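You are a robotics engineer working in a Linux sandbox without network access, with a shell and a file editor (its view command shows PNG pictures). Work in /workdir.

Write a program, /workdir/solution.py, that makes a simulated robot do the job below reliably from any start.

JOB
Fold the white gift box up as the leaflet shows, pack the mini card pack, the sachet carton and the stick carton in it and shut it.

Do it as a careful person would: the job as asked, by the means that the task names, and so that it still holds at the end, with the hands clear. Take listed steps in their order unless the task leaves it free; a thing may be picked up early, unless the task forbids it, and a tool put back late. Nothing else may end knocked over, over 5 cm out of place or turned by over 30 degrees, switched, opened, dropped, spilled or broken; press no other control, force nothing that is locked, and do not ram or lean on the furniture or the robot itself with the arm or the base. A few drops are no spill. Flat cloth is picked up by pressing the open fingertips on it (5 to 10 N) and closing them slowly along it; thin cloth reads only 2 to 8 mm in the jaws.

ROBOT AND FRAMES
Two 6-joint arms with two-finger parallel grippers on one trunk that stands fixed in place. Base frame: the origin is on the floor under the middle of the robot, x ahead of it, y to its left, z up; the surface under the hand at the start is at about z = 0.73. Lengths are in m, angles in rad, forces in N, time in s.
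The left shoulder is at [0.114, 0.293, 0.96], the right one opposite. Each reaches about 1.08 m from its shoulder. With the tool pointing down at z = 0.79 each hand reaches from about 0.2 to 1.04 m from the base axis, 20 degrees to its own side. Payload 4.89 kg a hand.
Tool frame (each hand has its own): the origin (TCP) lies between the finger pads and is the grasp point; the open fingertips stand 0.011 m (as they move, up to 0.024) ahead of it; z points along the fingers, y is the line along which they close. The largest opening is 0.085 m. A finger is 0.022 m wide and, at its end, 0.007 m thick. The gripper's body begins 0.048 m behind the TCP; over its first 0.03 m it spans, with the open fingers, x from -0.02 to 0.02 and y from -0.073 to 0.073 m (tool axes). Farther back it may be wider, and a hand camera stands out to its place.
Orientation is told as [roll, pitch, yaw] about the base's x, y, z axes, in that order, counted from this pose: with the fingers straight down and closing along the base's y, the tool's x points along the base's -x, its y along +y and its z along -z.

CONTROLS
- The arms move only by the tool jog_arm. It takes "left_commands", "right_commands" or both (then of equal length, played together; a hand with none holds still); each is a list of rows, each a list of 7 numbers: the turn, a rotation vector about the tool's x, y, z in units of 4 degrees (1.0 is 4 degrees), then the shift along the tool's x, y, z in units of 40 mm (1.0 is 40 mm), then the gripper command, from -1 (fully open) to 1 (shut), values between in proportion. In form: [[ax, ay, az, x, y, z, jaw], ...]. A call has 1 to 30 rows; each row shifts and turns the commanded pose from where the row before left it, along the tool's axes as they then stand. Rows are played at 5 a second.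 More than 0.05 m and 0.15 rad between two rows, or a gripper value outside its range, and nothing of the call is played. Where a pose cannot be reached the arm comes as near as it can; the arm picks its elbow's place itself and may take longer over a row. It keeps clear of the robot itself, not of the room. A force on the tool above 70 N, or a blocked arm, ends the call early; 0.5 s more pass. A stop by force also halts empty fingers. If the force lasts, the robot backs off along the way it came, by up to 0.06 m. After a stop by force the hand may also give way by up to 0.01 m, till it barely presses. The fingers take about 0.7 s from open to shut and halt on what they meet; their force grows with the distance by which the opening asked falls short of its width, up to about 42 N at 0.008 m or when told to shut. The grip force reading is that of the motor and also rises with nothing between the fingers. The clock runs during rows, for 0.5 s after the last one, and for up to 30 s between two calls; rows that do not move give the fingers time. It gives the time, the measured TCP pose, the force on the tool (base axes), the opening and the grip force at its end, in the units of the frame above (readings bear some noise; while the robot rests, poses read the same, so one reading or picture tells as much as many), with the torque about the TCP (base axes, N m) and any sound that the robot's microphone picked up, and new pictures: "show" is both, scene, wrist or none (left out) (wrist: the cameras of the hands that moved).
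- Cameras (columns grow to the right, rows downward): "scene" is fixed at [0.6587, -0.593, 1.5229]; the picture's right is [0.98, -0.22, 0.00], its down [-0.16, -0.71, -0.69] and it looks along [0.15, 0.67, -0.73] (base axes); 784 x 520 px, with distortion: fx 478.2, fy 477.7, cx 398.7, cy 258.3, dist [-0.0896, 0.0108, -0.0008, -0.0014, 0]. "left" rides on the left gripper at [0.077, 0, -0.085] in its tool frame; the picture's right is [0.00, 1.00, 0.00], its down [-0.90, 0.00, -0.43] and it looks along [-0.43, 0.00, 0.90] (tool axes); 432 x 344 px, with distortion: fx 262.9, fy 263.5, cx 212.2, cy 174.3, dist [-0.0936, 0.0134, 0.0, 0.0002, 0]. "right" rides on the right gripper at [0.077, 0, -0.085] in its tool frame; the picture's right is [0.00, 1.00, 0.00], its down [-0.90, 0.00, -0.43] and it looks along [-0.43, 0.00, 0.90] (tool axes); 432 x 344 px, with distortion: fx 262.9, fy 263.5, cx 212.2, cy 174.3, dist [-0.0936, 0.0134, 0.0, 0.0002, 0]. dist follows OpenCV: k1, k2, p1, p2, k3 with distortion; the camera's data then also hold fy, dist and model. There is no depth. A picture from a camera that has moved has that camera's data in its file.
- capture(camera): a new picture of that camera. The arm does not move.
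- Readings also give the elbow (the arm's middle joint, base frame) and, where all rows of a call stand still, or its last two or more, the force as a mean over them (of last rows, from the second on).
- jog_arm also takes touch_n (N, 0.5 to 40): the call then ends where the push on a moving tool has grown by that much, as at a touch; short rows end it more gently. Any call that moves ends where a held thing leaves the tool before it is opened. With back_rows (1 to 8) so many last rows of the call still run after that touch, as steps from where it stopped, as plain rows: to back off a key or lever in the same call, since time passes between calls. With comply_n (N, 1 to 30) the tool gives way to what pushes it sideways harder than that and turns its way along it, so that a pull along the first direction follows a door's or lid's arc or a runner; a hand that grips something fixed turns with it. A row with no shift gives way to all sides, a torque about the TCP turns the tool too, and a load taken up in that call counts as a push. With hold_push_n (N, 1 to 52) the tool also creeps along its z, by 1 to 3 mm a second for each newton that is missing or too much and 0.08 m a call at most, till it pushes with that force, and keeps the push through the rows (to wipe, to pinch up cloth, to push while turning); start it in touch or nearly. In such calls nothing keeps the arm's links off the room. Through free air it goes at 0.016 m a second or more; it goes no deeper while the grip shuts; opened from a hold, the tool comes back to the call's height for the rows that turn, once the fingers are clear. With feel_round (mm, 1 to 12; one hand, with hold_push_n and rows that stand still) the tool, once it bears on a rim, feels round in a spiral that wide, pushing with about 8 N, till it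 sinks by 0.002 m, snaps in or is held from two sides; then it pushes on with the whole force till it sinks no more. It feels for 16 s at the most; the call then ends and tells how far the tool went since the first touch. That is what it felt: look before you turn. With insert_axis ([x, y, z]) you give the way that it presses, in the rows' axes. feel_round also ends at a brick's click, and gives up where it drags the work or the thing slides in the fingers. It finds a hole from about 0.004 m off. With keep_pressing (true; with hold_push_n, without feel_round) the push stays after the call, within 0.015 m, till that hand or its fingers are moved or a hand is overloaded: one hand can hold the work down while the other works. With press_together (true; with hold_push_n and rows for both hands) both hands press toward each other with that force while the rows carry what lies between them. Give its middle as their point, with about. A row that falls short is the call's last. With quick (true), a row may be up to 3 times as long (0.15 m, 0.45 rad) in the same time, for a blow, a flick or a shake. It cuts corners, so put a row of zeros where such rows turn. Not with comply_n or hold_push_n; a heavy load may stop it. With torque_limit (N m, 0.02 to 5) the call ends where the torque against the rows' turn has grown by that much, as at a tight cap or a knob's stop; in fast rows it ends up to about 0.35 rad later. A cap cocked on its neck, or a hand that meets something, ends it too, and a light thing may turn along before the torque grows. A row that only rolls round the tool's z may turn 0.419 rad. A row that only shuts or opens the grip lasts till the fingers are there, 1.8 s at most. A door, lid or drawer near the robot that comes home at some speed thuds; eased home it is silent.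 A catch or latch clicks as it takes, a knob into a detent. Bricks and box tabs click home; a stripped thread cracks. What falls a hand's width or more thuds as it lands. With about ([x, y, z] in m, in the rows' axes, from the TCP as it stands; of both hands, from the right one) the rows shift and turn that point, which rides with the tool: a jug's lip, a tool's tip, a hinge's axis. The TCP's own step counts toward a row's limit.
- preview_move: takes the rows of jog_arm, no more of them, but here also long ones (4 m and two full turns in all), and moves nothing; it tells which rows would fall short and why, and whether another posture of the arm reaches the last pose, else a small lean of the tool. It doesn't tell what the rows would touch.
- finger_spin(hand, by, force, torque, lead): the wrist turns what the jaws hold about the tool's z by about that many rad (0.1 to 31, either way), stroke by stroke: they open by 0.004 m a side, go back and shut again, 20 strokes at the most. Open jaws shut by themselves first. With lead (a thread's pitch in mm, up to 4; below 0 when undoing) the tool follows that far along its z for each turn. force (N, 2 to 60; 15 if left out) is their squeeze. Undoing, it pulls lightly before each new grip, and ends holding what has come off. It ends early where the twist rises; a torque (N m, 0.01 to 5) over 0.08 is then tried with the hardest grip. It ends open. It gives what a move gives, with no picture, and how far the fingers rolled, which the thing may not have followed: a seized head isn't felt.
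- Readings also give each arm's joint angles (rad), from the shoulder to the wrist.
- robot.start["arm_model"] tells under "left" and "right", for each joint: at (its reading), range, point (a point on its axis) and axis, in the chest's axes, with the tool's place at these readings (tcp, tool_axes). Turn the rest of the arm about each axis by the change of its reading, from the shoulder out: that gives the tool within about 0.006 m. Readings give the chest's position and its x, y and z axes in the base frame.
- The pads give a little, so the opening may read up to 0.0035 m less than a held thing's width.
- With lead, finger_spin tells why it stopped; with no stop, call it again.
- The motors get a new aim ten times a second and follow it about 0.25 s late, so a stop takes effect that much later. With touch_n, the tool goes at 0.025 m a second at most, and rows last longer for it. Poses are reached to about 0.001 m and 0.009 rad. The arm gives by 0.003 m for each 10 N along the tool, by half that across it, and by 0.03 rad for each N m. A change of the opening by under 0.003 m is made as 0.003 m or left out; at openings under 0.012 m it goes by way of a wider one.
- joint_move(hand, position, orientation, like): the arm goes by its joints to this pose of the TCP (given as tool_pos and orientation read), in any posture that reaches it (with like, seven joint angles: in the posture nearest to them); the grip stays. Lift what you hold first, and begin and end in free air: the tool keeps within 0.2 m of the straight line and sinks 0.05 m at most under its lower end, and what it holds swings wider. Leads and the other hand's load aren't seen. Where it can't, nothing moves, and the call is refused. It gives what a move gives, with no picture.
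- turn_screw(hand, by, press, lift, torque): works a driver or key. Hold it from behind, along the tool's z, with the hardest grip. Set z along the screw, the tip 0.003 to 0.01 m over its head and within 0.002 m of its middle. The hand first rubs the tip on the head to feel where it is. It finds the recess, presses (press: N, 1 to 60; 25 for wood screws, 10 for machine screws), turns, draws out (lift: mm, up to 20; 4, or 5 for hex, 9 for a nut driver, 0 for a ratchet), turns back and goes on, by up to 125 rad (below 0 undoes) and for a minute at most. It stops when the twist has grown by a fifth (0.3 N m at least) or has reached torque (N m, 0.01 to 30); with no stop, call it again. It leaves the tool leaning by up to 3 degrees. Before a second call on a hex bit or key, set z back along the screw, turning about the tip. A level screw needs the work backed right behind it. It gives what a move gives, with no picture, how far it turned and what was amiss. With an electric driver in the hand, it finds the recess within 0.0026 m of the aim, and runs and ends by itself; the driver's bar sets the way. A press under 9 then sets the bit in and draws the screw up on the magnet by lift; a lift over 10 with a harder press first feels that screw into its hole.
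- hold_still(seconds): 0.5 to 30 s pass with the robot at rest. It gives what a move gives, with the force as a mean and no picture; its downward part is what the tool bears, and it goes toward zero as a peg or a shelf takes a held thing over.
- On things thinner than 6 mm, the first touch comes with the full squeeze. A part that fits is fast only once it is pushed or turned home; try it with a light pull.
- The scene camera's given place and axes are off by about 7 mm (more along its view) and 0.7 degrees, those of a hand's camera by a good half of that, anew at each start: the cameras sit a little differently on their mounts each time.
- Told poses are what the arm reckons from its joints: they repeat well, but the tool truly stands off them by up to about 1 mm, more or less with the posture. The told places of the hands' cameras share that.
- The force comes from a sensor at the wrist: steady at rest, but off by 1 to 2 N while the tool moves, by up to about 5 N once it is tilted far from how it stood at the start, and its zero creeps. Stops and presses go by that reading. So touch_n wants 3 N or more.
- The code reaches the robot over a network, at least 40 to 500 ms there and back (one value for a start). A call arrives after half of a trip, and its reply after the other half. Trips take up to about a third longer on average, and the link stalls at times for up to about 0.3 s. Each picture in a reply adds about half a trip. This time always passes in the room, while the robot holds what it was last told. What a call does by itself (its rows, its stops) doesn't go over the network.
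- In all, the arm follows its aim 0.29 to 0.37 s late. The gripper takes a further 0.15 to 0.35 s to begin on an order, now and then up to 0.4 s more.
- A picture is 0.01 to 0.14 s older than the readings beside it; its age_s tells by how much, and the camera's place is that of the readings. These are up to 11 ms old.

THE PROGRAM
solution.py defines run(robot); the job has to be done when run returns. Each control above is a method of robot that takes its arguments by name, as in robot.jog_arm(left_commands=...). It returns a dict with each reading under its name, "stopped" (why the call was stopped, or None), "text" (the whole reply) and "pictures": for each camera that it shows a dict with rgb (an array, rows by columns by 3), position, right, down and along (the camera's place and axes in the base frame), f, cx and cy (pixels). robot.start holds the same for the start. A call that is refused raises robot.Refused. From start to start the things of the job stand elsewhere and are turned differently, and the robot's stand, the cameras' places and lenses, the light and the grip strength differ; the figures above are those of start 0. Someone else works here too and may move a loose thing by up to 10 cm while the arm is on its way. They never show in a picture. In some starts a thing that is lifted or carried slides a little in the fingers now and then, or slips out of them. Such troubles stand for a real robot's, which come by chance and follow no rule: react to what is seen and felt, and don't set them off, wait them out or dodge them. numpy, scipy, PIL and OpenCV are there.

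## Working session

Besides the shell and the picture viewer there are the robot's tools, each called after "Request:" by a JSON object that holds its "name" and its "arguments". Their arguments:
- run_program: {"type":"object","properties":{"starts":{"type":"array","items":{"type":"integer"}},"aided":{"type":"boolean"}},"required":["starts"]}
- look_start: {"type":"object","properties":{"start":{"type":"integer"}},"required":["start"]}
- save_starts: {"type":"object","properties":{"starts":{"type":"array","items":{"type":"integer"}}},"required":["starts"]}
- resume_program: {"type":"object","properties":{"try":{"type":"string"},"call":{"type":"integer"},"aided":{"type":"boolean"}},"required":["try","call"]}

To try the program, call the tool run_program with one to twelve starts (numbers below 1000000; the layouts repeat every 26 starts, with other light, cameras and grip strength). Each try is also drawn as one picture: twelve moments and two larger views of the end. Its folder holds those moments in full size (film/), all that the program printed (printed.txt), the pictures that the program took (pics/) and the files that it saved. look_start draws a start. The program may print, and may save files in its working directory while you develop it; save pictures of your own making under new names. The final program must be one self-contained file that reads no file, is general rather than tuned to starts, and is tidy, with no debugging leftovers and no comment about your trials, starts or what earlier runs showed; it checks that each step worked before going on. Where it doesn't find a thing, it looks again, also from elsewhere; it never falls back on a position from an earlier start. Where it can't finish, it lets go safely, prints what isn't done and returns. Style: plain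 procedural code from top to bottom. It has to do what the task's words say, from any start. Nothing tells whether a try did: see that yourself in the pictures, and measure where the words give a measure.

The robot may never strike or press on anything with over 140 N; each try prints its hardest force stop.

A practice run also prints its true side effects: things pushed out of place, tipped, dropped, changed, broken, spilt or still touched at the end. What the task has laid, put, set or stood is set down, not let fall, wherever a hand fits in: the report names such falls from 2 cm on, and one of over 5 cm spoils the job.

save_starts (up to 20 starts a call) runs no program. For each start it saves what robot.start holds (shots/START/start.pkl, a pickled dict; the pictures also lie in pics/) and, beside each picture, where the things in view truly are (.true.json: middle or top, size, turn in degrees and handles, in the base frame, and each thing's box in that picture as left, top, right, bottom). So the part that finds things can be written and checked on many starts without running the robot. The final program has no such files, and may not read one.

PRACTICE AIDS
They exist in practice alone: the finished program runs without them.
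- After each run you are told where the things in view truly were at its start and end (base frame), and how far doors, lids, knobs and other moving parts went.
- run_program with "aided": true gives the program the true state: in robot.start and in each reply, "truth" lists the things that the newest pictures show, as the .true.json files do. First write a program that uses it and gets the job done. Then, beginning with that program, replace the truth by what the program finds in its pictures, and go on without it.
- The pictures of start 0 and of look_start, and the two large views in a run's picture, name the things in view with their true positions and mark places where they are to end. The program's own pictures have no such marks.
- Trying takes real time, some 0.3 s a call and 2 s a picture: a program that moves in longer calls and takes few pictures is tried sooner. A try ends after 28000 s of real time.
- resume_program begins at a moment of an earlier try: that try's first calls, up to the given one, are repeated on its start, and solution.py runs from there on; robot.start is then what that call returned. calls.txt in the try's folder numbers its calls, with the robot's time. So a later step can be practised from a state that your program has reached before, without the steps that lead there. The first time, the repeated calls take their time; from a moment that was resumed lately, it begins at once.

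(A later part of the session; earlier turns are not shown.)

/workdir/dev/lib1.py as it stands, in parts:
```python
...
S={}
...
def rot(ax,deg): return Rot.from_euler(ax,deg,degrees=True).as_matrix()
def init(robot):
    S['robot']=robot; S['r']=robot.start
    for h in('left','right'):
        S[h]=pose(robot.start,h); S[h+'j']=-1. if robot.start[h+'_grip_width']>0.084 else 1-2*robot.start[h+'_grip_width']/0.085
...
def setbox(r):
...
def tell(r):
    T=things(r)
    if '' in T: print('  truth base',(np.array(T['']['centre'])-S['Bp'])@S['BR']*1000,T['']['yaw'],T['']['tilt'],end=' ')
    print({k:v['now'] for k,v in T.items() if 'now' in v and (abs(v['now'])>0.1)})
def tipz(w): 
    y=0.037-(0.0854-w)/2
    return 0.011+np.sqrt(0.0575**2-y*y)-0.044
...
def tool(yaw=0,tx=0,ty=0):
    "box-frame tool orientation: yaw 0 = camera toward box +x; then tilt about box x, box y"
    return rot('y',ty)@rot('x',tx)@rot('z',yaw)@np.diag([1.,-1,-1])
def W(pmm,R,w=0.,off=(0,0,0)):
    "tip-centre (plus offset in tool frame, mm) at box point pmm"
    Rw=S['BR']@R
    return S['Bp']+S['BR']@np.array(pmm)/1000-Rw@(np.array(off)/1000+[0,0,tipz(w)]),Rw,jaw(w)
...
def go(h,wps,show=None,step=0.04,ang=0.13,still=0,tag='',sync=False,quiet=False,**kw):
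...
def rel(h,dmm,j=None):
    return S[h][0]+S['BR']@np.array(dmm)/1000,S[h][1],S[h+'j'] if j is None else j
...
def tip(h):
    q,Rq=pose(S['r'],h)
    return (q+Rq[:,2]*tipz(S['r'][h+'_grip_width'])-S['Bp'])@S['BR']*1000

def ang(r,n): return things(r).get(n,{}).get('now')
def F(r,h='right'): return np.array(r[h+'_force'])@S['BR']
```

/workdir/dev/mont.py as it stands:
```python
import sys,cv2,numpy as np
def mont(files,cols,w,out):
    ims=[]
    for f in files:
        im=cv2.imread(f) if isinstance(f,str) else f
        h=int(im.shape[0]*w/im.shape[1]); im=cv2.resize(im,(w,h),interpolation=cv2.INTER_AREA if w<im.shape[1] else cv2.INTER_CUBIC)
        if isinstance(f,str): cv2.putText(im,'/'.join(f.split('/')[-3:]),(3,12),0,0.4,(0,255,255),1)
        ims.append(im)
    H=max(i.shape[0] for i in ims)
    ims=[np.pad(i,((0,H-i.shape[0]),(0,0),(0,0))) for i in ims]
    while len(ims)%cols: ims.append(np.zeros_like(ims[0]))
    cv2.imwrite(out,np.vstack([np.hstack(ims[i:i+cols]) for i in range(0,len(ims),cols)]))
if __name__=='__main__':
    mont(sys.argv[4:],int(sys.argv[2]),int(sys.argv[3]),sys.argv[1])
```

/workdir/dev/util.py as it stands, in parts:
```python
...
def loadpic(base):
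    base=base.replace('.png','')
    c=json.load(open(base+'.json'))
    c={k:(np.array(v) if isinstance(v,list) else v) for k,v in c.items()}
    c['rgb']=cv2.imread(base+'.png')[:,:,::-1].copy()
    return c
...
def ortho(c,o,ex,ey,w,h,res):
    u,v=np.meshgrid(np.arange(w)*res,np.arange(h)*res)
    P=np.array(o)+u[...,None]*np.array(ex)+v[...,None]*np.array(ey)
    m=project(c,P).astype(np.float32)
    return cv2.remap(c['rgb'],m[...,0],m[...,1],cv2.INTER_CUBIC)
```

```bash
cd /workdir; cat dev/lib1.py > solution.py; cat >> solution.py <<'E'
def run(robot):
    init(robot); setbox(robot.start)
    x0=S['Bp'][0]
    for R,w,z,st in [(tool(90),0.03,1,0.006),(tool(90),0,-3,0.02),(tool(0,ty=-15),0,3,0.01)]+[(tool(90),0,0,0.006)]*3:
        d=min(50,(S['Bp'][0]-(x0-0.1))*1000/0.7)
        if d<5: break
        go('right',[W((0,70,30),R,w),W((0,70,9),R,w)],still=4,quiet=True)
        go('right',W((0,70,z),R,w),step=0.004,still=3)
        go('right',W((d,70,z),R,w),step=st,still=3)
        r=go('right',[W((d,70,100),R)],still=3,show='wrist')
        setbox(r)
    r=go('right',[W((300,150,150),tool(90,ty=45))],still=3)
    L=tool(-60,tx=20,ty=-10)
    go('left',[W((-30,-30,150),L),W((-30,-30,12),L)],still=2,quiet=True)
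    go('left',W((-30,-30,3),L),step=0.003,still=3)
    R=tool(90,ty=45)
    def arc(a,r=48): return W((101.5+r*np.cos(np.radians(a))+1.5*np.sin(np.radians(a)),20,1.5+r*np.sin(np.radians(a))-1.5*np.cos(np.radians(a))),R,0,(0,-7,0) if a<=135 else (0,7,0))
    go('right',[W((220,20,50),R),W((200,20,-20),R),arc(-8)],still=2,step=0.02)
    cur=-8
    for a in (8,15,30,45,60,75,90,105,120,135):
        r=go('right',[arc(x) for x in np.linspace(cur,a,8)[1:]],still=4,show='wrist',quiet=True)
        f=F(r); a1=ang(r,'right side')
        cur=max(-8,a*0.3-15)
        r=go('right',[arc(x) for x in np.linspace(a,cur,6)[1:]],still=4,show='wrist',quiet=True)
        print(a,a1,f-F(r),'->',ang(r,'right side'),'finger',cur,r['time'])
    for k in range(3):
        robot.hold_still(seconds=10); tell(robot.capture(camera='right'))
E
```

```text
(no output)
```

Request:
{"name": "run_program", "arguments": {"starts": [24], "aided": true}}

```text
start 24: the program ran to its end; ended at 148 s after 50 calls; force stops 0; side effects: gift box is still touched; picture: runs/011_start24/film.png
truly, at the start (base frame, m): white gift box middle [0.792, 0.102, 0.731], turned 179.0 degrees; mini card pack middle [0.895, 0.46, 0.742], turned 160.0 degrees; white gift box inside top [0.792, 0.1, 0.733], turned 179.0 degrees; sachet carton middle [0.867, 0.385, 0.742], turned 159.0 degrees; stick carton middle [0.919, 0.523, 0.742], turned 161.0 degrees; white gift box right lid wing middle [0.67, -0.117, 0.731], turned to 0.0 degrees (shut 90.0, open 0.0); white gift box right back ear middle [0.66, -0.004, 0.731], turned to 0.0 degrees (shut 90.0, open 0.0); white gift box right side middle [0.661, 0.103, 0.731], turned to 0.0 degrees (shut 90.0, open 0.0); white gift box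 right front ear middle [0.663, 0.211, 0.731], turned to -0.0 degrees (shut 90.0, open 0.0); white gift box lid middle [0.789, -0.115, 0.731], turned to 0.0 degrees (shut 90.0, open 0.0); white gift box back wall middle [0.79, -0.009, 0.731], turned to -0.0 degrees (shut 90.0, open 0.0); white gift box lid flap middle [0.788, -0.216, 0.731], turned to 0.0 degrees (shut 90.0, open 0.0); white gift box inner wall middle [0.794, 0.277, 0.731], turned to -0.0 degrees (shut 90.0, open 0.0); white gift box wall top middle [0.794, 0.245, 0.731], turned to -0.0 degrees (shut 90.0, open 0.0)
truly, at the end (base frame, m): white gift box middle [0.701, 0.105, 0.731], turned 179.0 degrees; mini card pack middle [0.895, 0.46, 0.742], turned 160.0 degrees; white gift box inside top [0.7, 0.104, 0.733], turned 179.0 degrees; sachet carton middle [0.867, 0.385, 0.742], turned 159.0 degrees; stick carton middle [0.919, 0.523, 0.742], turned 161.0 degrees; white gift box right side middle [0.586, 0.107, 0.758], turned to 64.1 degrees (shut 90.0, open 0.0); white gift box front wall middle [0.702, 0.216, 0.732], turned to 0.0 degrees (shut 90.0, open 0.0); white gift box right back ear middle [0.585, -0.001, 0.758], turned to 0.1 degrees (shut 90.0, open 0.0); white gift box wall top middle [0.703, 0.248, 0.732], turned to -0.0 degrees (shut 90.0, open 0.0); white gift box left side middle [0.831, 0.103, 0.732], turned to 1.2 degrees (shut 90.0, open 0.0); white gift box left front ear middle [0.833, 0.211, 0.732], turned to 0.0 degrees (shut 90.0, open 0.0); white gift box right front ear middle [0.588, 0.214, 0.758], turned to 0.1 degrees (shut 90.0, open 0.0); white gift box inner wall middle [0.703, 0.28, 0.732], turned to -0.0 degrees (shut 90.0, open 0.0); white gift box back wall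 middle [0.699, -0.006, 0.731], turned to 0.0 degrees (shut 90.0, open 0.0); white gift box left back ear middle [0.829, -0.004, 0.732], turned to 0.1 degrees (shut 90.0, open 0.0); white gift box right lid wing middle [0.578, -0.113, 0.732], turned to 0.0 degrees (shut 90.0, open 0.0)
truly, parts that move: white gift box right lid wing turns from 90 (shut) to 0 (open) degrees: 0 at the start, 0 to 0.1 on the way, 0 at the end; white gift box right back ear turns from 90 (shut) to 0 (open) degrees: 0 at the start, 0 to 0.1 on the way, 0.1 at the end; white gift box right side turns from 90 (shut) to 0 (open) degrees: 0 at the start, -2.6 to 123.8 on the way, 64.1 at the end; white gift box right front ear turns from 90 (shut) to 0 (open) degrees: -0 at the start, -0 to 0.1 on the way, 0.1 at the end; white gift box lid turns from 90 (shut) to 0 (open) degrees: 0 at the start, 0 to 0 on the way, -0 at the end; white gift box back wall turns from 90 (shut) to 0 (open) degrees: -0 at the start, -0 to 0.2 on the way, 0 at the end; white gift box lid flap turns from 90 (shut) to 0 (open) degrees: 0 at the start, 0 to 0 on the way, 0 at the end; white gift box inner wall turns from 90 (shut) to 0 (open) degrees: -0 at the start, -0 to -0 on the way, -0 at the end
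 0.2  5.7] 0.7 F [-4.6  0.5 10. ] w 0.0 oF [-0.1 -0.   0.2]  
 r t=18.7 tip [50.3 69.5 99.5] err [ 0.4 -0.6 -0.5] 0.3 F [ 0.6  0.1 -0.4] w 0.0 oF [0.2 0.1 0. ]  
  truth base [29.  -0.3  2. ] 179.0 0 {'left side': 0.2}
box [743.2 102.8 730. ] 178.6553211997863
 r t=24.7 tip [ 0.3 70.   5.4] err [ 0.3 -0.1  2.4] 0.2 F [2.2 1.7 5.7] w 0.0 oF [0.4 0.  0.4]  
 r t=27.0 tip [49.3 69.5  5.2] err [-0.6 -0.5  2.2] 0.3 F [-2.9  0.2  5.9] w 0.0 oF [0.1 0.1 0.2]  
 r t=28.9 tip [51.1 69.9 99.2] err [ 1.2 -0.2 -0.8] 0.2 F [-0.1 -0.  -0.6] w 0.0 oF [ 0.3 -0.1 -0.1]  
  truth base [22.2 -0.6  1. ] 178.0 0 {'left side': 0.2}
box [721.2 104.4 730. ] 178.1820894796646
 r t=35.1 tip [ 0.9 70.   2.6] err [ 0.9 -0.1  2.6] 0.2 F [1.7 1.4 6.5] w 0.0 oF [ 0.3  0.2 -0.1]  
 r t=38.0 tip [41.6 70.4  2.6] err [-0.2  0.3  2.6] 0.5 F [-3.   0.3  5.9] w 0.0 oF [0.4 0.5 0. ]  
 r t=39.9 tip [43.3 70.  99.3] err [ 1.3 -0.1 -0.7] 0.3 F [-0.1  0.2 -0.1] w 0.0 oF [ 0.2  0.1 -0.2]  
  truth base [23.3 -0.9  2. ] 178.0 0 {'left side': 0.2}
box [697.8 105.6 730. ] 177.95758325774668
 r t=43.9 tip [ 1.  70.   2.8] err [ 1.1 -0.   2.8] 0.3 F [1.9 1.  7.2] w 0.0 oF [ 0.2  0.3 -0.3]  
 r t=45.6 tip [ 8.4 70.2  2.8] err [0.1 0.1 2.8] 0.6 F [-2.4  0.2  6.5] w 0.0 oF [ 0.6  0.2 -0.3]  
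 r t=47.5 tip [ 9.9 70.2 99.2] err [ 1.5  0.1 -0.8] 0.4 F [ 0.3  0.2 -0.6] w 0.0 oF [0.7 0.2 0.2]  
  truth base [ 4.8 -0.3  1. ] 178.0 0 {'left side': 0.2}
box [693.3 106.  730. ] 177.94950367052732
 r t=50.6 tip [301.  150.9 149.5] err [ 1.1  0.9 -0.6] 0.3 F [ 0.4 -0.4  0.7] w 0.0 oF [-0.1  0.4  0. ]  
 l t=56.4 tip [-29.7 -30.2   5.8] err [ 0.2 -0.2  2.8] 0.3 F [3.1 1.  6.6] w 0.0 oF [ 0.5 -0.1  0.3]  
 r t=60.9 tip [155.8  21.  -12.5] err [ 2.1  1.  -0.9] 0.2 F [6.  1.1 0.6] w 0.0 oF [-0.8  0.5  4.9]  
8 11.1 [-2.9  0.1 -3.4] -> 0.7 finger -8 66.3
15 10.4 [-2.5 -2.3 -8.8] -> -2.6 finger -8 71.8
30 19.1 [ 2.3  1.  -6.3] -> -0.0 finger -6.0 77.3
45 34.1 [ 3.9  0.9 -2.6] -> 14.3 finger -1.5 82.7
60 49.0 [ 4.6  0.9 -1.6] -> 22.6 finger 3.0 88.2
75 62.6 [ 4.3  0.5 -0.7] -> 30.0 finger 7.5 93.7
90 77.2 [5.1 0.9 4.2] -> 38.2 finger 12.0 99.2
105 91.2 [2.9 0.3 1.6] -> 45.9 finger 16.5 104.6
120 107.2 [ 3.3 -1.4  1.8] -> 54.5 finger 21.0 110.1
135 123.8 [ 2.6 -1.2  2.6] -> 64.1 finger 25.5 115.5
  truth base [-7.7  0.7  1. ] 179.0 0 {'right side': 64.1, 'left side': 1.2}
  truth base [-7.7  0.7  1. ] 179.0 0 {'right side': 64.1, 'left side': 1.2}
  truth base [-7.7  0.7  1. ] 179.0 0 {'right side': 64.1, 'left side': 1.2}
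```

```bash
/workdir/dev/last 110 | head -18
```

```text
box [791.8 101.6 730. ] 179.293826447459
 r t=5.9 tip [-0.2 70.   2.7] err [-0.2 -0.   1.8] 0.2 F [1.2 0.3 4.1] w 0.0296 oF [-0.2  0.1 -0.1]  
 r t=9.0 tip [49.8 70.2  2.7] err [-0.1  0.1  1.8] 0.3 F [-1.9  0.3  4.4] w 0.0296 oF [ 0.2 -0.3  0.2]  
 r t=10.9 tip [50.6 70.4 99.5] err [ 0.7  0.4 -0.5] 0.4 F [ 0.2  0.1 -0.6] w 0.0 oF [0. 0. 0.]  
  truth base [19.8 -0.1  2. ] 179.0 0 {}
box [772.  102.2 730. ] 179.1295119903049
 r t=14.9 tip [ 0.1 69.6  2.4] err [ 0.2 -0.5  5.4] 0.3 F [ 3.5  2.3 11.3] w 0.0 oF [-0.2 -0.1  0.1]  
 r t=16.8 tip [47.6 70.3  2.7] err [-2.2  0.2  5.7] 0.7 F [-4.6  0.5 10. ] w 0.0 oF [-0.1 -0.   0.2]  
 r t=18.7 tip [50.3 69.5 99.5] err [ 0.4 -0.6 -0.5] 0.3 F [ 0.6  0.1 -0.4] w 0.0 oF [0.2 0.1 0. ]  
  truth base [29.  -0.3  2. ] 179.0 0 {'left side': 0.2}
box [743.2 102.8 730. ] 178.6553211997863
 r t=24.7 tip [ 0.3 70.   5.4] err [ 0.3 -0.1  2.4] 0.2 F [2.2 1.7 5.7] w 0.0 oF [0.4 0.  0.4]  
 r t=27.0 tip [49.3 69.5  5.2] err [-0.6 -0.5  2.2] 0.3 F [-2.9  0.2  5.9] w 0.0 oF [0.1 0.1 0.2]  
 r t=28.9 tip [51.1 69.9 99.2] err [ 1.2 -0.2 -0.8] 0.2 F [-0.1 -0.  -0.6] w 0.0 oF [ 0.3 -0.1 -0.1]  
  truth base [22.2 -0.6  1. ] 178.0 0 {'left side': 0.2}
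box [721.2 104.4 730. ] 178.1820894796646
 r t=35.1 tip [ 0.9 70.   2.6] err [ 0.9 -0.1  2.6] 0.2 F [1.7 1.4 6.5] w 0.0 oF [ 0.3  0.2 -0.1]  
 r t=38.0 tip [41.6 70.4  2.6] err [-0.2  0.3  2.6] 0.5 F [-3.   0.3  5.9] w 0.0 oF [0.4 0.5 0. ]  
```

```bash
cd /workdir
cd dev; python3 - <<'E'
from util import *
ims=[]
for i in [1,2,3,4,9,20,22,0,5,14,17,18]:
    c=loadpic(f'../shots/{i}/pics/000_scene')
    res=0.003; o=np.array([1.35,0.7,0.731])
    im=ortho(c,o,[0,-1,0],[-1,0,0],600,450,res)[:,:,::-1].copy()
    P=lambda x,y:(int((o[1]-y)/res),int((o[0]-x)/res))
    for y,col in((0.42,(255,0,0)),(-0.42,(0,0,255))):
        cv2.circle(im,P(0.06,y),5,col,-1)
        for r in (0.925,1.02): cv2.circle(im,P(0.06,y),int(r/res),col,1)
    cv2.putText(im,str(i),(5,20),0,0.7,(0,255,255),2)
    ims.append(im)
cv2.imwrite('m1.png',np.vstack([np.hstack(ims[i:i+3]) for i in range(0,12,3)]))
E
```

```text
(no output)
```

View /workdir/dev/m1.png

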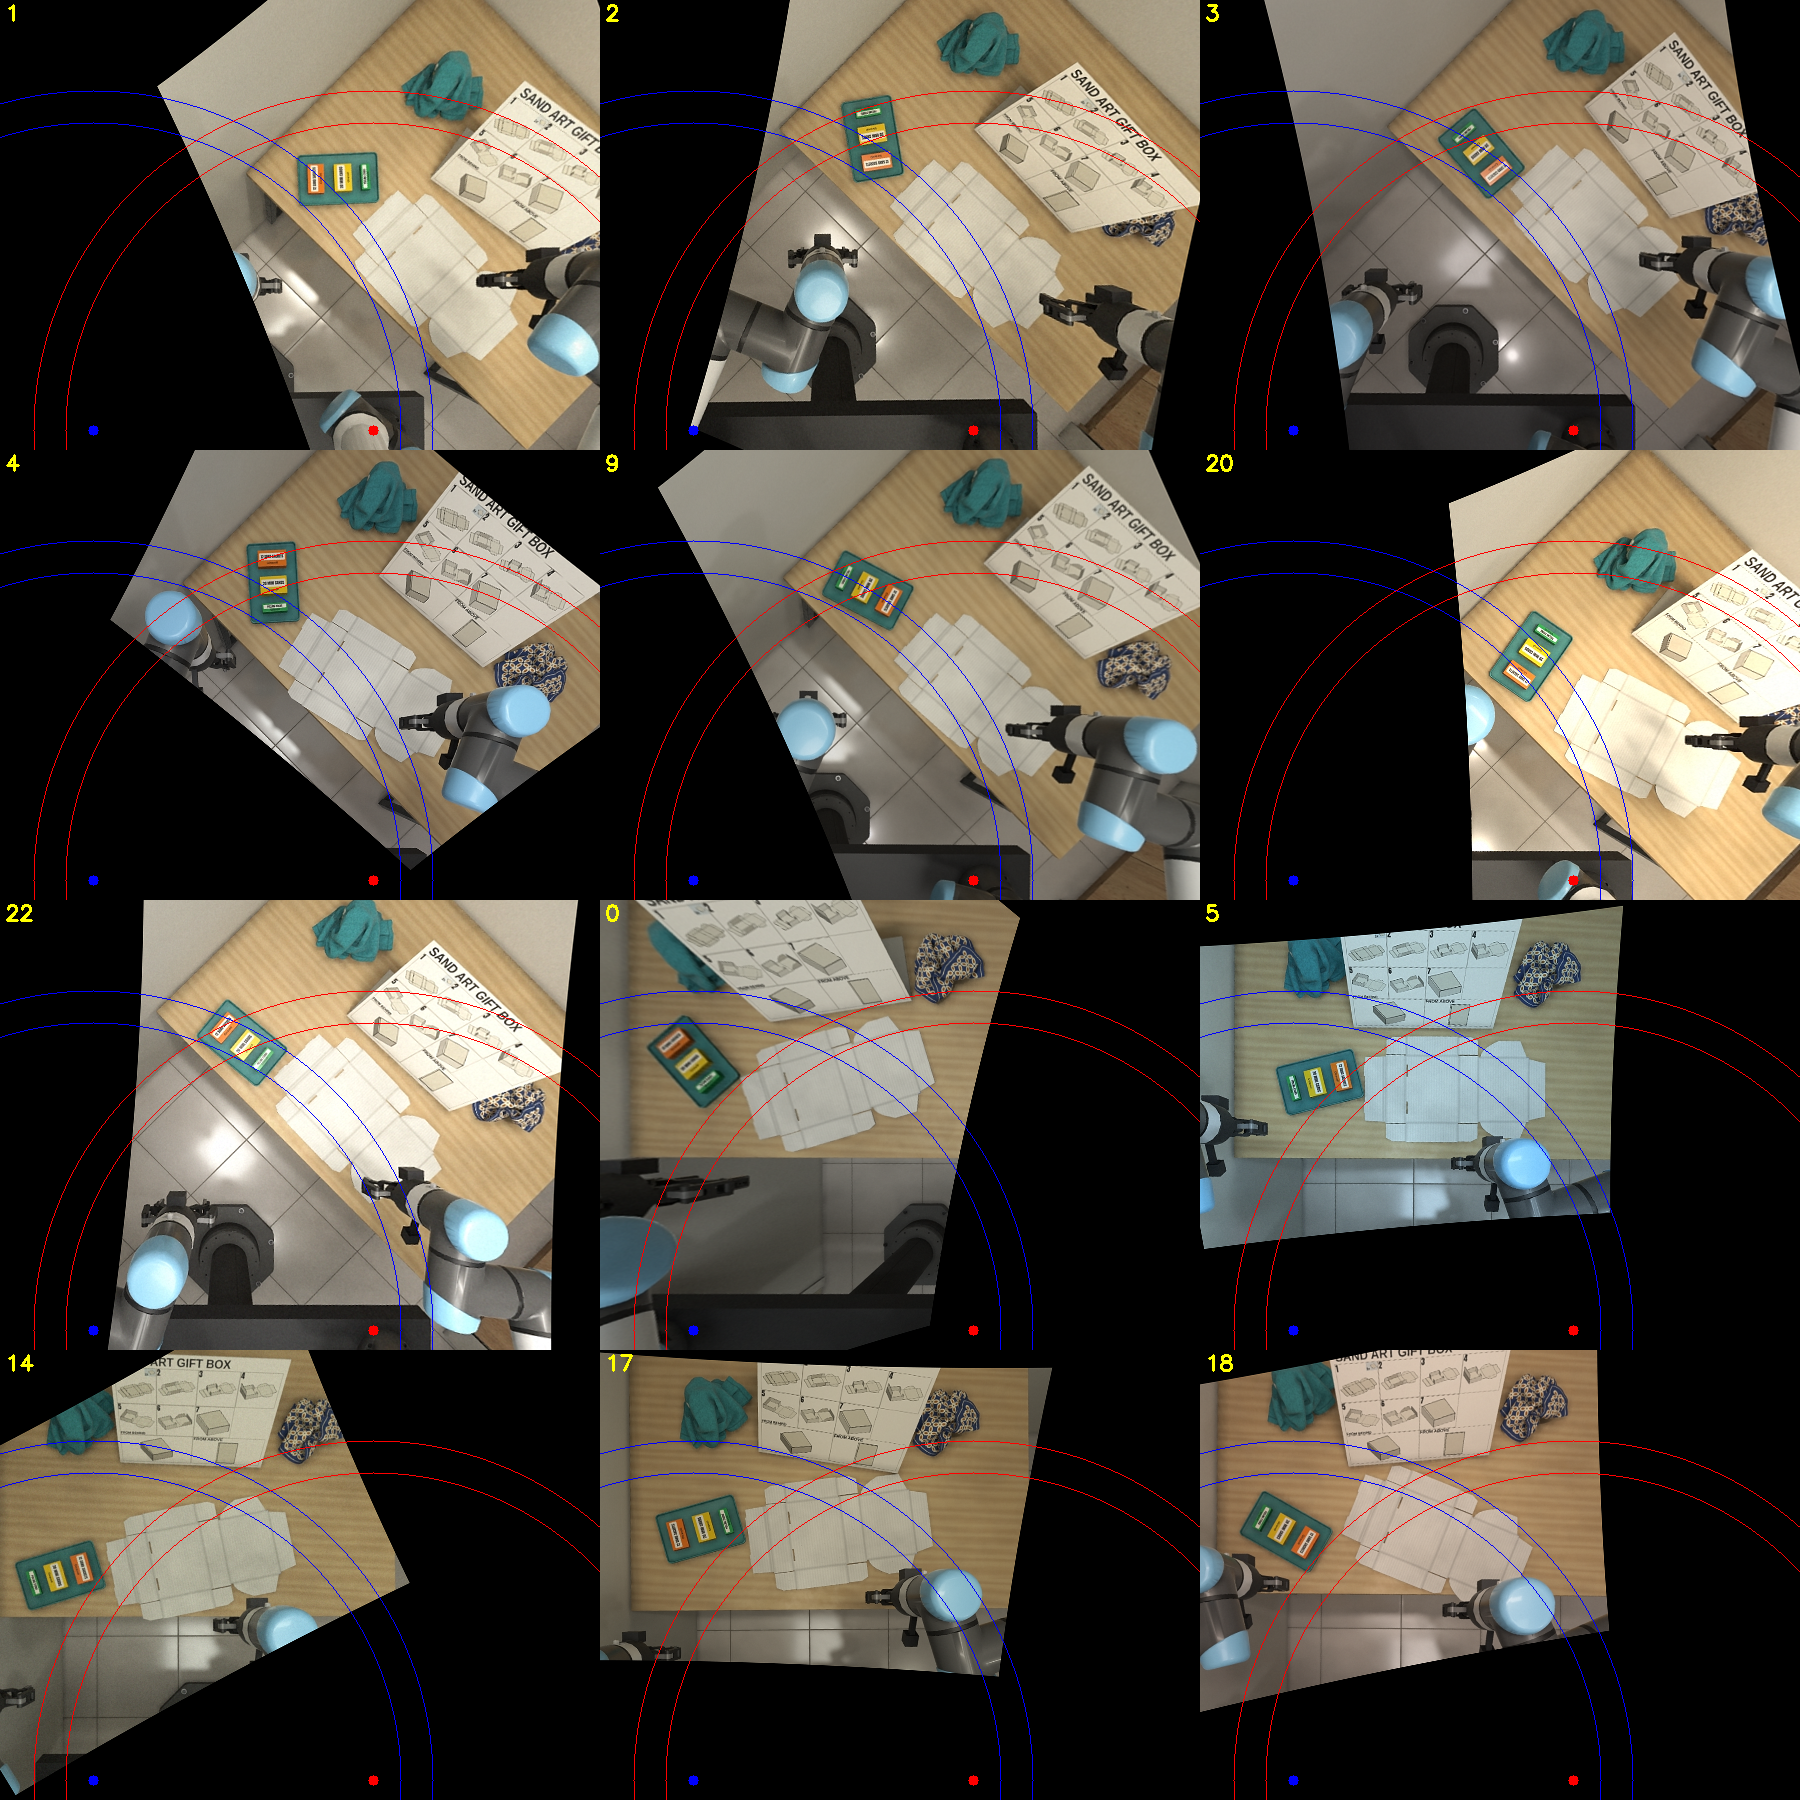

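```bash
cd /workdir
cat >> dev/lib1.py <<'E'
def lean(az,tilt,spin=0):
    "tool top leans by tilt toward box azimuth az; spin 0: camera on the upper side, 180 lower side"
    return rot('z',az)@rot('y',tilt)@rot('z',180+spin)@np.diag([1.,-1,-1])
def low(R):
    "height of closed tip centre over its lowest corner"
    return 10*abs(R[2,0])+6*abs(R[2,1])
def pin(h,x,y,R,N=18,z0=3,hi=110):
    go(h,[W((x,y,hi),R),W((x,y,z0+low(R)+4),R)],still=2,quiet=True)
    f0=F(S['r'],h)
    r=go(h,W((x,y,z0+low(R)-N/2.4),R),step=0.004,still=3,quiet=True)
    f=F(r,h)-f0
    r=go(h,rel(h,(f[0]/6,f[1]/6,0)),still=3,quiet=True)
    print('pin',h,f,F(r,h)-f0,tip(h))
def up(h,z=120):
    t=(S[h][0]-S['Bp'])@S['BR']*1000
    go(h,rel(h,(0,0,z-t[2])),quiet=True)
def look(h='right'):
    r=S['robot'].capture(camera='scene'); tell(r); return r
def corner(R,n):
    "tool-frame offset of the closed tip's corner that leads along n"
    m=R.T@np.array(n,float)
    return (11*np.clip(m[0]*6,-1,1),7*np.clip(m[1]*6,-1,1),0)
def arcpt(H,u,v,R,a,r,d=-1.5):
    "leading corner at radius r, d off the mid plane, flap at angle a from u toward v"
    c,s=np.cos(np.radians(a)),np.sin(np.radians(a)); u=np.array(u,float); v=np.array(v,float)
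    n=-s*u+c*v
    return np.array(H,float)+r*(c*u+s*v)+d*n,n
E
cat dev/lib1.py > solution.py; cat >> solution.py <<'E'
def run(robot):
    init(robot); setbox(robot.start)
    goal=np.array([0.70,0.0,0.73])
    for k in range(5):
        d=(goal-S['Bp'])@S['BR']*1000; yaw=np.degrees(np.arctan2(-S['BR'][1,0],-S['BR'][0,0]))
        if np.linalg.norm(d)<6 and abs(yaw)<1: break
        d=d[:2]*1.6; d*=min(1,120/np.linalg.norm(d)); c=np.array([10,40])-d/4; w=0.085
        R=tool(0); R2=tool(-yaw*1.6)
        go('right',[W((*c,60),R,w),W((*c,9),R,w)],still=3,quiet=True)
        go('right',W((*c,-2),R,w),step=0.004,still=1,quiet=True)
        go('right',W((*(c+d),-2),R2,w),step=0.01,ang=0.03,still=1)
        r=go('right',[W((*(c+d),150),R,w)],still=2,show='wrist',quiet=True)
        print('cmd',d,-yaw*1.6); setbox(r)
    print('STAGE',S['r']['time'])
    go('right',W((-100,120,150),tool(90)),quiet=True)
    pin('left',55,-45,lean(-45,30))
    R=tool(90); H=(-101.5,45,1.5); u=(-1,0,0); z=(0,0,1); off=(0,7,0)
    go('right',[W((-166,45,60),R,0,off),W((-166,45,5),R,0,off)],still=2,quiet=True)
    go('right',rel('right',(0,0,-10)),step=0.002,touch_n=3,tag='touch')
    z0=tip('right')[2]
    go('right',W((-166,45,z0+0.3),R,0,off),still=2)
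    go('right',W((-157,45,z0+0.3),R,0,off),step=0.002,still=2)
    def P(a,r): return W(arcpt(H,u,z,R,a,r,-1.2)[0],R,0,off)
    go('right',[P(a,55.5-a*0.06) for a in range(2,22,2)],still=2,show='wrist')
    go('right',[P(a,np.interp(a,[20,35,60,180],[54.3,53,47,47])) for a in range(24,92,4)],still=2,show='wrist')
    go('right',[P(a,47) for a in range(95,161,5)],still=2,show='wrist')
    go('right',[P(a,47) for a in range(163,176,3)],still=3,show='wrist')
    go('right',[P(a,47) for a in range(177,182,2)],still=3,show='wrist')
    go('right',[P(a,47) for a in range(170,60,-10)]+[W((-150,45,90),R)],still=3,show='both')
E
```

```text
(no output)
```

Request:
{"name": "run_program", "arguments": {"starts": [24], "aided": true}}

```text
start 24: the program ran to its end; ended at 80 s after 34 calls; force stops 0; side effects: gift box is still touched; picture: runs/012_start24/film.png
truly, at the start (base frame, m): white gift box middle [0.792, 0.102, 0.731], turned 179.0 degrees; mini card pack middle [0.895, 0.46, 0.742], turned 160.0 degrees; white gift box inside top [0.792, 0.1, 0.733], turned 179.0 degrees; sachet carton middle [0.867, 0.385, 0.742], turned 159.0 degrees; stick carton middle [0.919, 0.523, 0.742], turned 161.0 degrees; white gift box right lid wing middle [0.67, -0.117, 0.731], turned to 0.0 degrees (shut 90.0, open 0.0); white gift box right back ear middle [0.66, -0.004, 0.731], turned to 0.0 degrees (shut 90.0, open 0.0); white gift box right side middle [0.661, 0.103, 0.731], turned to 0.0 degrees (shut 90.0, open 0.0); white gift box right front ear middle [0.663, 0.211, 0.731], turned to -0.0 degrees (shut 90.0, open 0.0); white gift box lid middle [0.789, -0.115, 0.731], turned to 0.0 degrees (shut 90.0, open 0.0); white gift box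 back wall middle [0.79, -0.009, 0.731], turned to -0.0 degrees (shut 90.0, open 0.0); white gift box lid flap middle [0.788, -0.216, 0.731], turned to 0.0 degrees (shut 90.0, open 0.0); white gift box inner wall middle [0.794, 0.277, 0.731], turned to -0.0 degrees (shut 90.0, open 0.0); white gift box wall top middle [0.794, 0.245, 0.731], turned to -0.0 degrees (shut 90.0, open 0.0)
truly, at the end (base frame, m): white gift box middle [0.697, 0.0, 0.731], turned -177.0 degrees; mini card pack middle [0.895, 0.46, 0.742], turned 160.0 degrees; white gift box inside top [0.697, -0.002, 0.733], turned -177.0 degrees; sachet carton middle [0.867, 0.385, 0.742], turned 159.0 degrees; stick carton middle [0.919, 0.523, 0.742], turned 161.0 degrees; white gift box front wall middle [0.69, 0.111, 0.732], turned to 0.0 degrees (shut 90.0, open 0.0); white gift box right front ear middle [0.56, 0.1, 0.732], turned to 0.0 degrees (shut 90.0, open 0.0); white gift box right side middle [0.566, -0.008, 0.732], turned to 0.1 degrees (shut 90.0, open 0.0); white gift box wall top middle [0.688, 0.143, 0.732], turned to 0.0 degrees (shut 90.0, open 0.0); white gift box left side middle [0.827, 0.008, 0.732], turned to 0.1 degrees (shut 90.0, open 0.0); white gift box left back ear middle [0.833, -0.099, 0.732], turned to 0.2 degrees (shut 90.0, open 0.0); white gift box inner wall middle [0.686, 0.175, 0.732], turned to -0.0 degrees (shut 90.0, open 0.0); white gift box right back ear middle [0.573, -0.115, 0.732], turned to 0.1 degrees (shut 90.0, open 0.0); white gift box back wall middle [0.703, -0.111, 0.732], turned to 0.0 degrees (shut 90.0, open 0.0); white gift box left front ear middle [0.82, 0.115, 0.732], turned to 0.0 degrees (shut 90.0, open 0.0); white gift box left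 lid wing middle [0.829, -0.212, 0.732], turned to 0.1 degrees (shut 90.0, open 0.0)
truly, parts that move: white gift box right lid wing turns from 90 (shut) to 0 (open) degrees: 0 at the start, 0 to 0.1 on the way, 0.1 at the end; white gift box right back ear turns from 90 (shut) to 0 (open) degrees: 0 at the start, 0 to 0.2 on the way, 0.1 at the end; white gift box right side turns from 90 (shut) to 0 (open) degrees: 0 at the start, 0 to 0.1 on the way, 0.1 at the end; white gift box right front ear turns from 90 (shut) to 0 (open) degrees: -0 at the start, -0 to -0 on the way, 0 at the end; white gift box lid turns from 90 (shut) to 0 (open) degrees: 0 at the start, 0 to 0 on the way, -0 at the end; white gift box back wall turns from 90 (shut) to 0 (open) degrees: -0 at the start, -0 to -0 on the way, 0 at the end; white gift box lid flap turns from 90 (shut) to 0 (open) degrees: 0 at the start, 0 to 0 on the way, 0 at the end; white gift box inner wall turns from 90 (shut) to 0 (open) degrees: -0 at the start, -0 to -0 on the way, -0 at the end
box [791.8 101.6 730. ] 179.293826447459
 r t=8.5 tip [ 67.6 106.2   2.7] err [-1.8 -1.2  4.3] 0.7 F [-2.2 -2.1  8.2] w 0.086 oF [-0.2  0.5  0.1]  
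cmd [79.3 90. ] 1.1298776840656293
box [729.5  45.7 730. ] -176.93438476226973
 r t=16.9 tip [46.5 90.9  2.5] err [-1.8 -1.9  4.1] 0.5 F [-2.6 -2.6  9.4] w 0.086 oF [0.3 0.2 0.1]  
cmd [51.1 70.5] -4.904984380368422
box [695.6   0.5 730. ] -176.1432264013435
 r t=24.3 tip [ 4.8 40.2  2.4] err [ 0.  -0.7  4. ] 0.4 F [ 4.9 -0.1 10. ] w 0.086 oF [ 0.1 -0.   0.3]  
cmd [-6.9  1.2] -6.170837757850408
box [697.1   0.5 730. ] -176.29817233219794
 r t=31.7 tip [ 6.2 40.1  2.5] err [-0.4 -0.7  4.1] 0.4 F [ 4.1 -0.1 10.7] w 0.086 oF [-0.2  0.   0.3]  
cmd [-4.6  1.2] -5.9229242684833014
box [697.9   0.4 730. ] -176.4992995614168
 r t=39.0 tip [ 7.  40.1  2.5] err [-0.5 -0.6  4.2] 0.7 F [1.4 0.3 9.4] w 0.0856 oF [0.4 0.1 0.5]  
cmd [-3.3  0.9] -5.601120701733138
box [697.9   0.5 730. ] -176.5257714180996
STAGE 40.9
pin left [ 2.8 -1.8 16. ] [ 3.4 -1.6 15.7] [ 54.6 -45.1   8.2]
touch r t=56.9 tip [-173.4   44.4   -0.4] err [-0.4 -0.6  4.6] 0.2 F [0.4 0.6 1. ] w 0.0 oF [0.5 1.4 1.5] stopped in row 5 (right hand): the force on the tool changed 
 r t=58.2 tip [-173.4   44.4   -0.4] err [-0.4 -0.6 -0.3] 0.2 F [-0.1  0.   0.8] w 0.0 oF [0.6 0.7 1.8]  
 r t=60.3 tip [-164.3   44.5    0.1] err [-0.3 -0.5  0.2] 0.2 F [-0.2 -0.1 -0.3] w 0.0 oF [1.2 0.4 1.9]  
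 r t=63.4 tip [-160.9   44.6   18.7] err [-1.  -0.4 -0.3] 0.2 F [-0.5  0.  -0.4] w 0.0 oF [0.7 1.  1.8]  
  truth base [0.9 0.4 1. ] -177.0 0 {'left back ear': 0.2, 'right back ear': 0.2}
 r t=67.9 tip [-111.9   44.2   48. ] err [-0.6 -0.7 -0.4] 0.2 F [ 0.   0.2 -0.2] w 0.0 oF [0.5 0.7 1.6]  
  truth base [0.9 0.4 1. ] -177.0 0 {'left back ear': 0.2, 'right back ear': 0.2}
 r t=71.9 tip [-65.   44.2  18.9] err [-0.3 -0.8  0.2] 0.2 F [0.2 0.1 0.2] w 0.0 oF [0.6 0.7 1.6]  
  truth base [0.9 0.4 1. ] -177.0 0 {'left back ear': 0.2}
 r t=74.2 tip [-62.4  45.1   6.3] err [-0.6  0.2 -0.5] 0.2 F [0.3 0.3 0.3] w 0.0 oF [0.5 0.7 2. ]  
  truth base [0.9 0.4 1. ] -177.0 0 {'left back ear': 0.2}
 r t=76.2 tip [-62.5  44.9   2.7] err [-1.  -0.   0.8] 0.2 F [0.7 0.4 2.9] w 0.0 oF [0.3 1.2 1.7]  
  truth base [0.9 0.4 1. ] -177.0 0 {'left back ear': 0.2}
 r t=80.1 tip [-150.4   44.8   90.4] err [-0.4 -0.2  0.4] 0.2 F [ 0.4  0.1 -0.2] w 0.0 oF [0.7 1.  1.8]  
  truth base [0.9 0.4 1. ] -177.0 0 {'left back ear': 0.2}
```

```bash
/workdir/dev/last 110 | head -14
```

```text
box [791.8 101.6 730. ] 179.293826447459
 r t=8.5 tip [ 67.6 106.2   2.7] err [-1.8 -1.2  4.3] 0.7 F [-2.2 -2.1  8.2] w 0.086 oF [-0.2  0.5  0.1]  
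cmd [79.3 90. ] 1.1298776840656293
box [729.5  45.7 730. ] -176.93438476226973
 r t=16.9 tip [46.5 90.9  2.5] err [-1.8 -1.9  4.1] 0.5 F [-2.6 -2.6  9.4] w 0.086 oF [0.3 0.2 0.1]  
cmd [51.1 70.5] -4.904984380368422
box [695.6   0.5 730. ] -176.1432264013435
 r t=24.3 tip [ 4.8 40.2  2.4] err [ 0.  -0.7  4. ] 0.4 F [ 4.9 -0.1 10. ] w 0.086 oF [ 0.1 -0.   0.3]  
cmd [-6.9  1.2] -6.170837757850408
box [697.1   0.5 730. ] -176.29817233219794
 r t=31.7 tip [ 6.2 40.1  2.5] err [-0.4 -0.7  4.1] 0.4 F [ 4.1 -0.1 10.7] w 0.086 oF [-0.2  0.   0.3]  
cmd [-4.6  1.2] -5.9229242684833014
box [697.9   0.4 730. ] -176.4992995614168
 r t=39.0 tip [ 7.  40.1  2.5] err [-0.5 -0.6  4.2] 0.7 F [1.4 0.3 9.4] w 0.0856 oF [0.4 0.1 0.5]  
```

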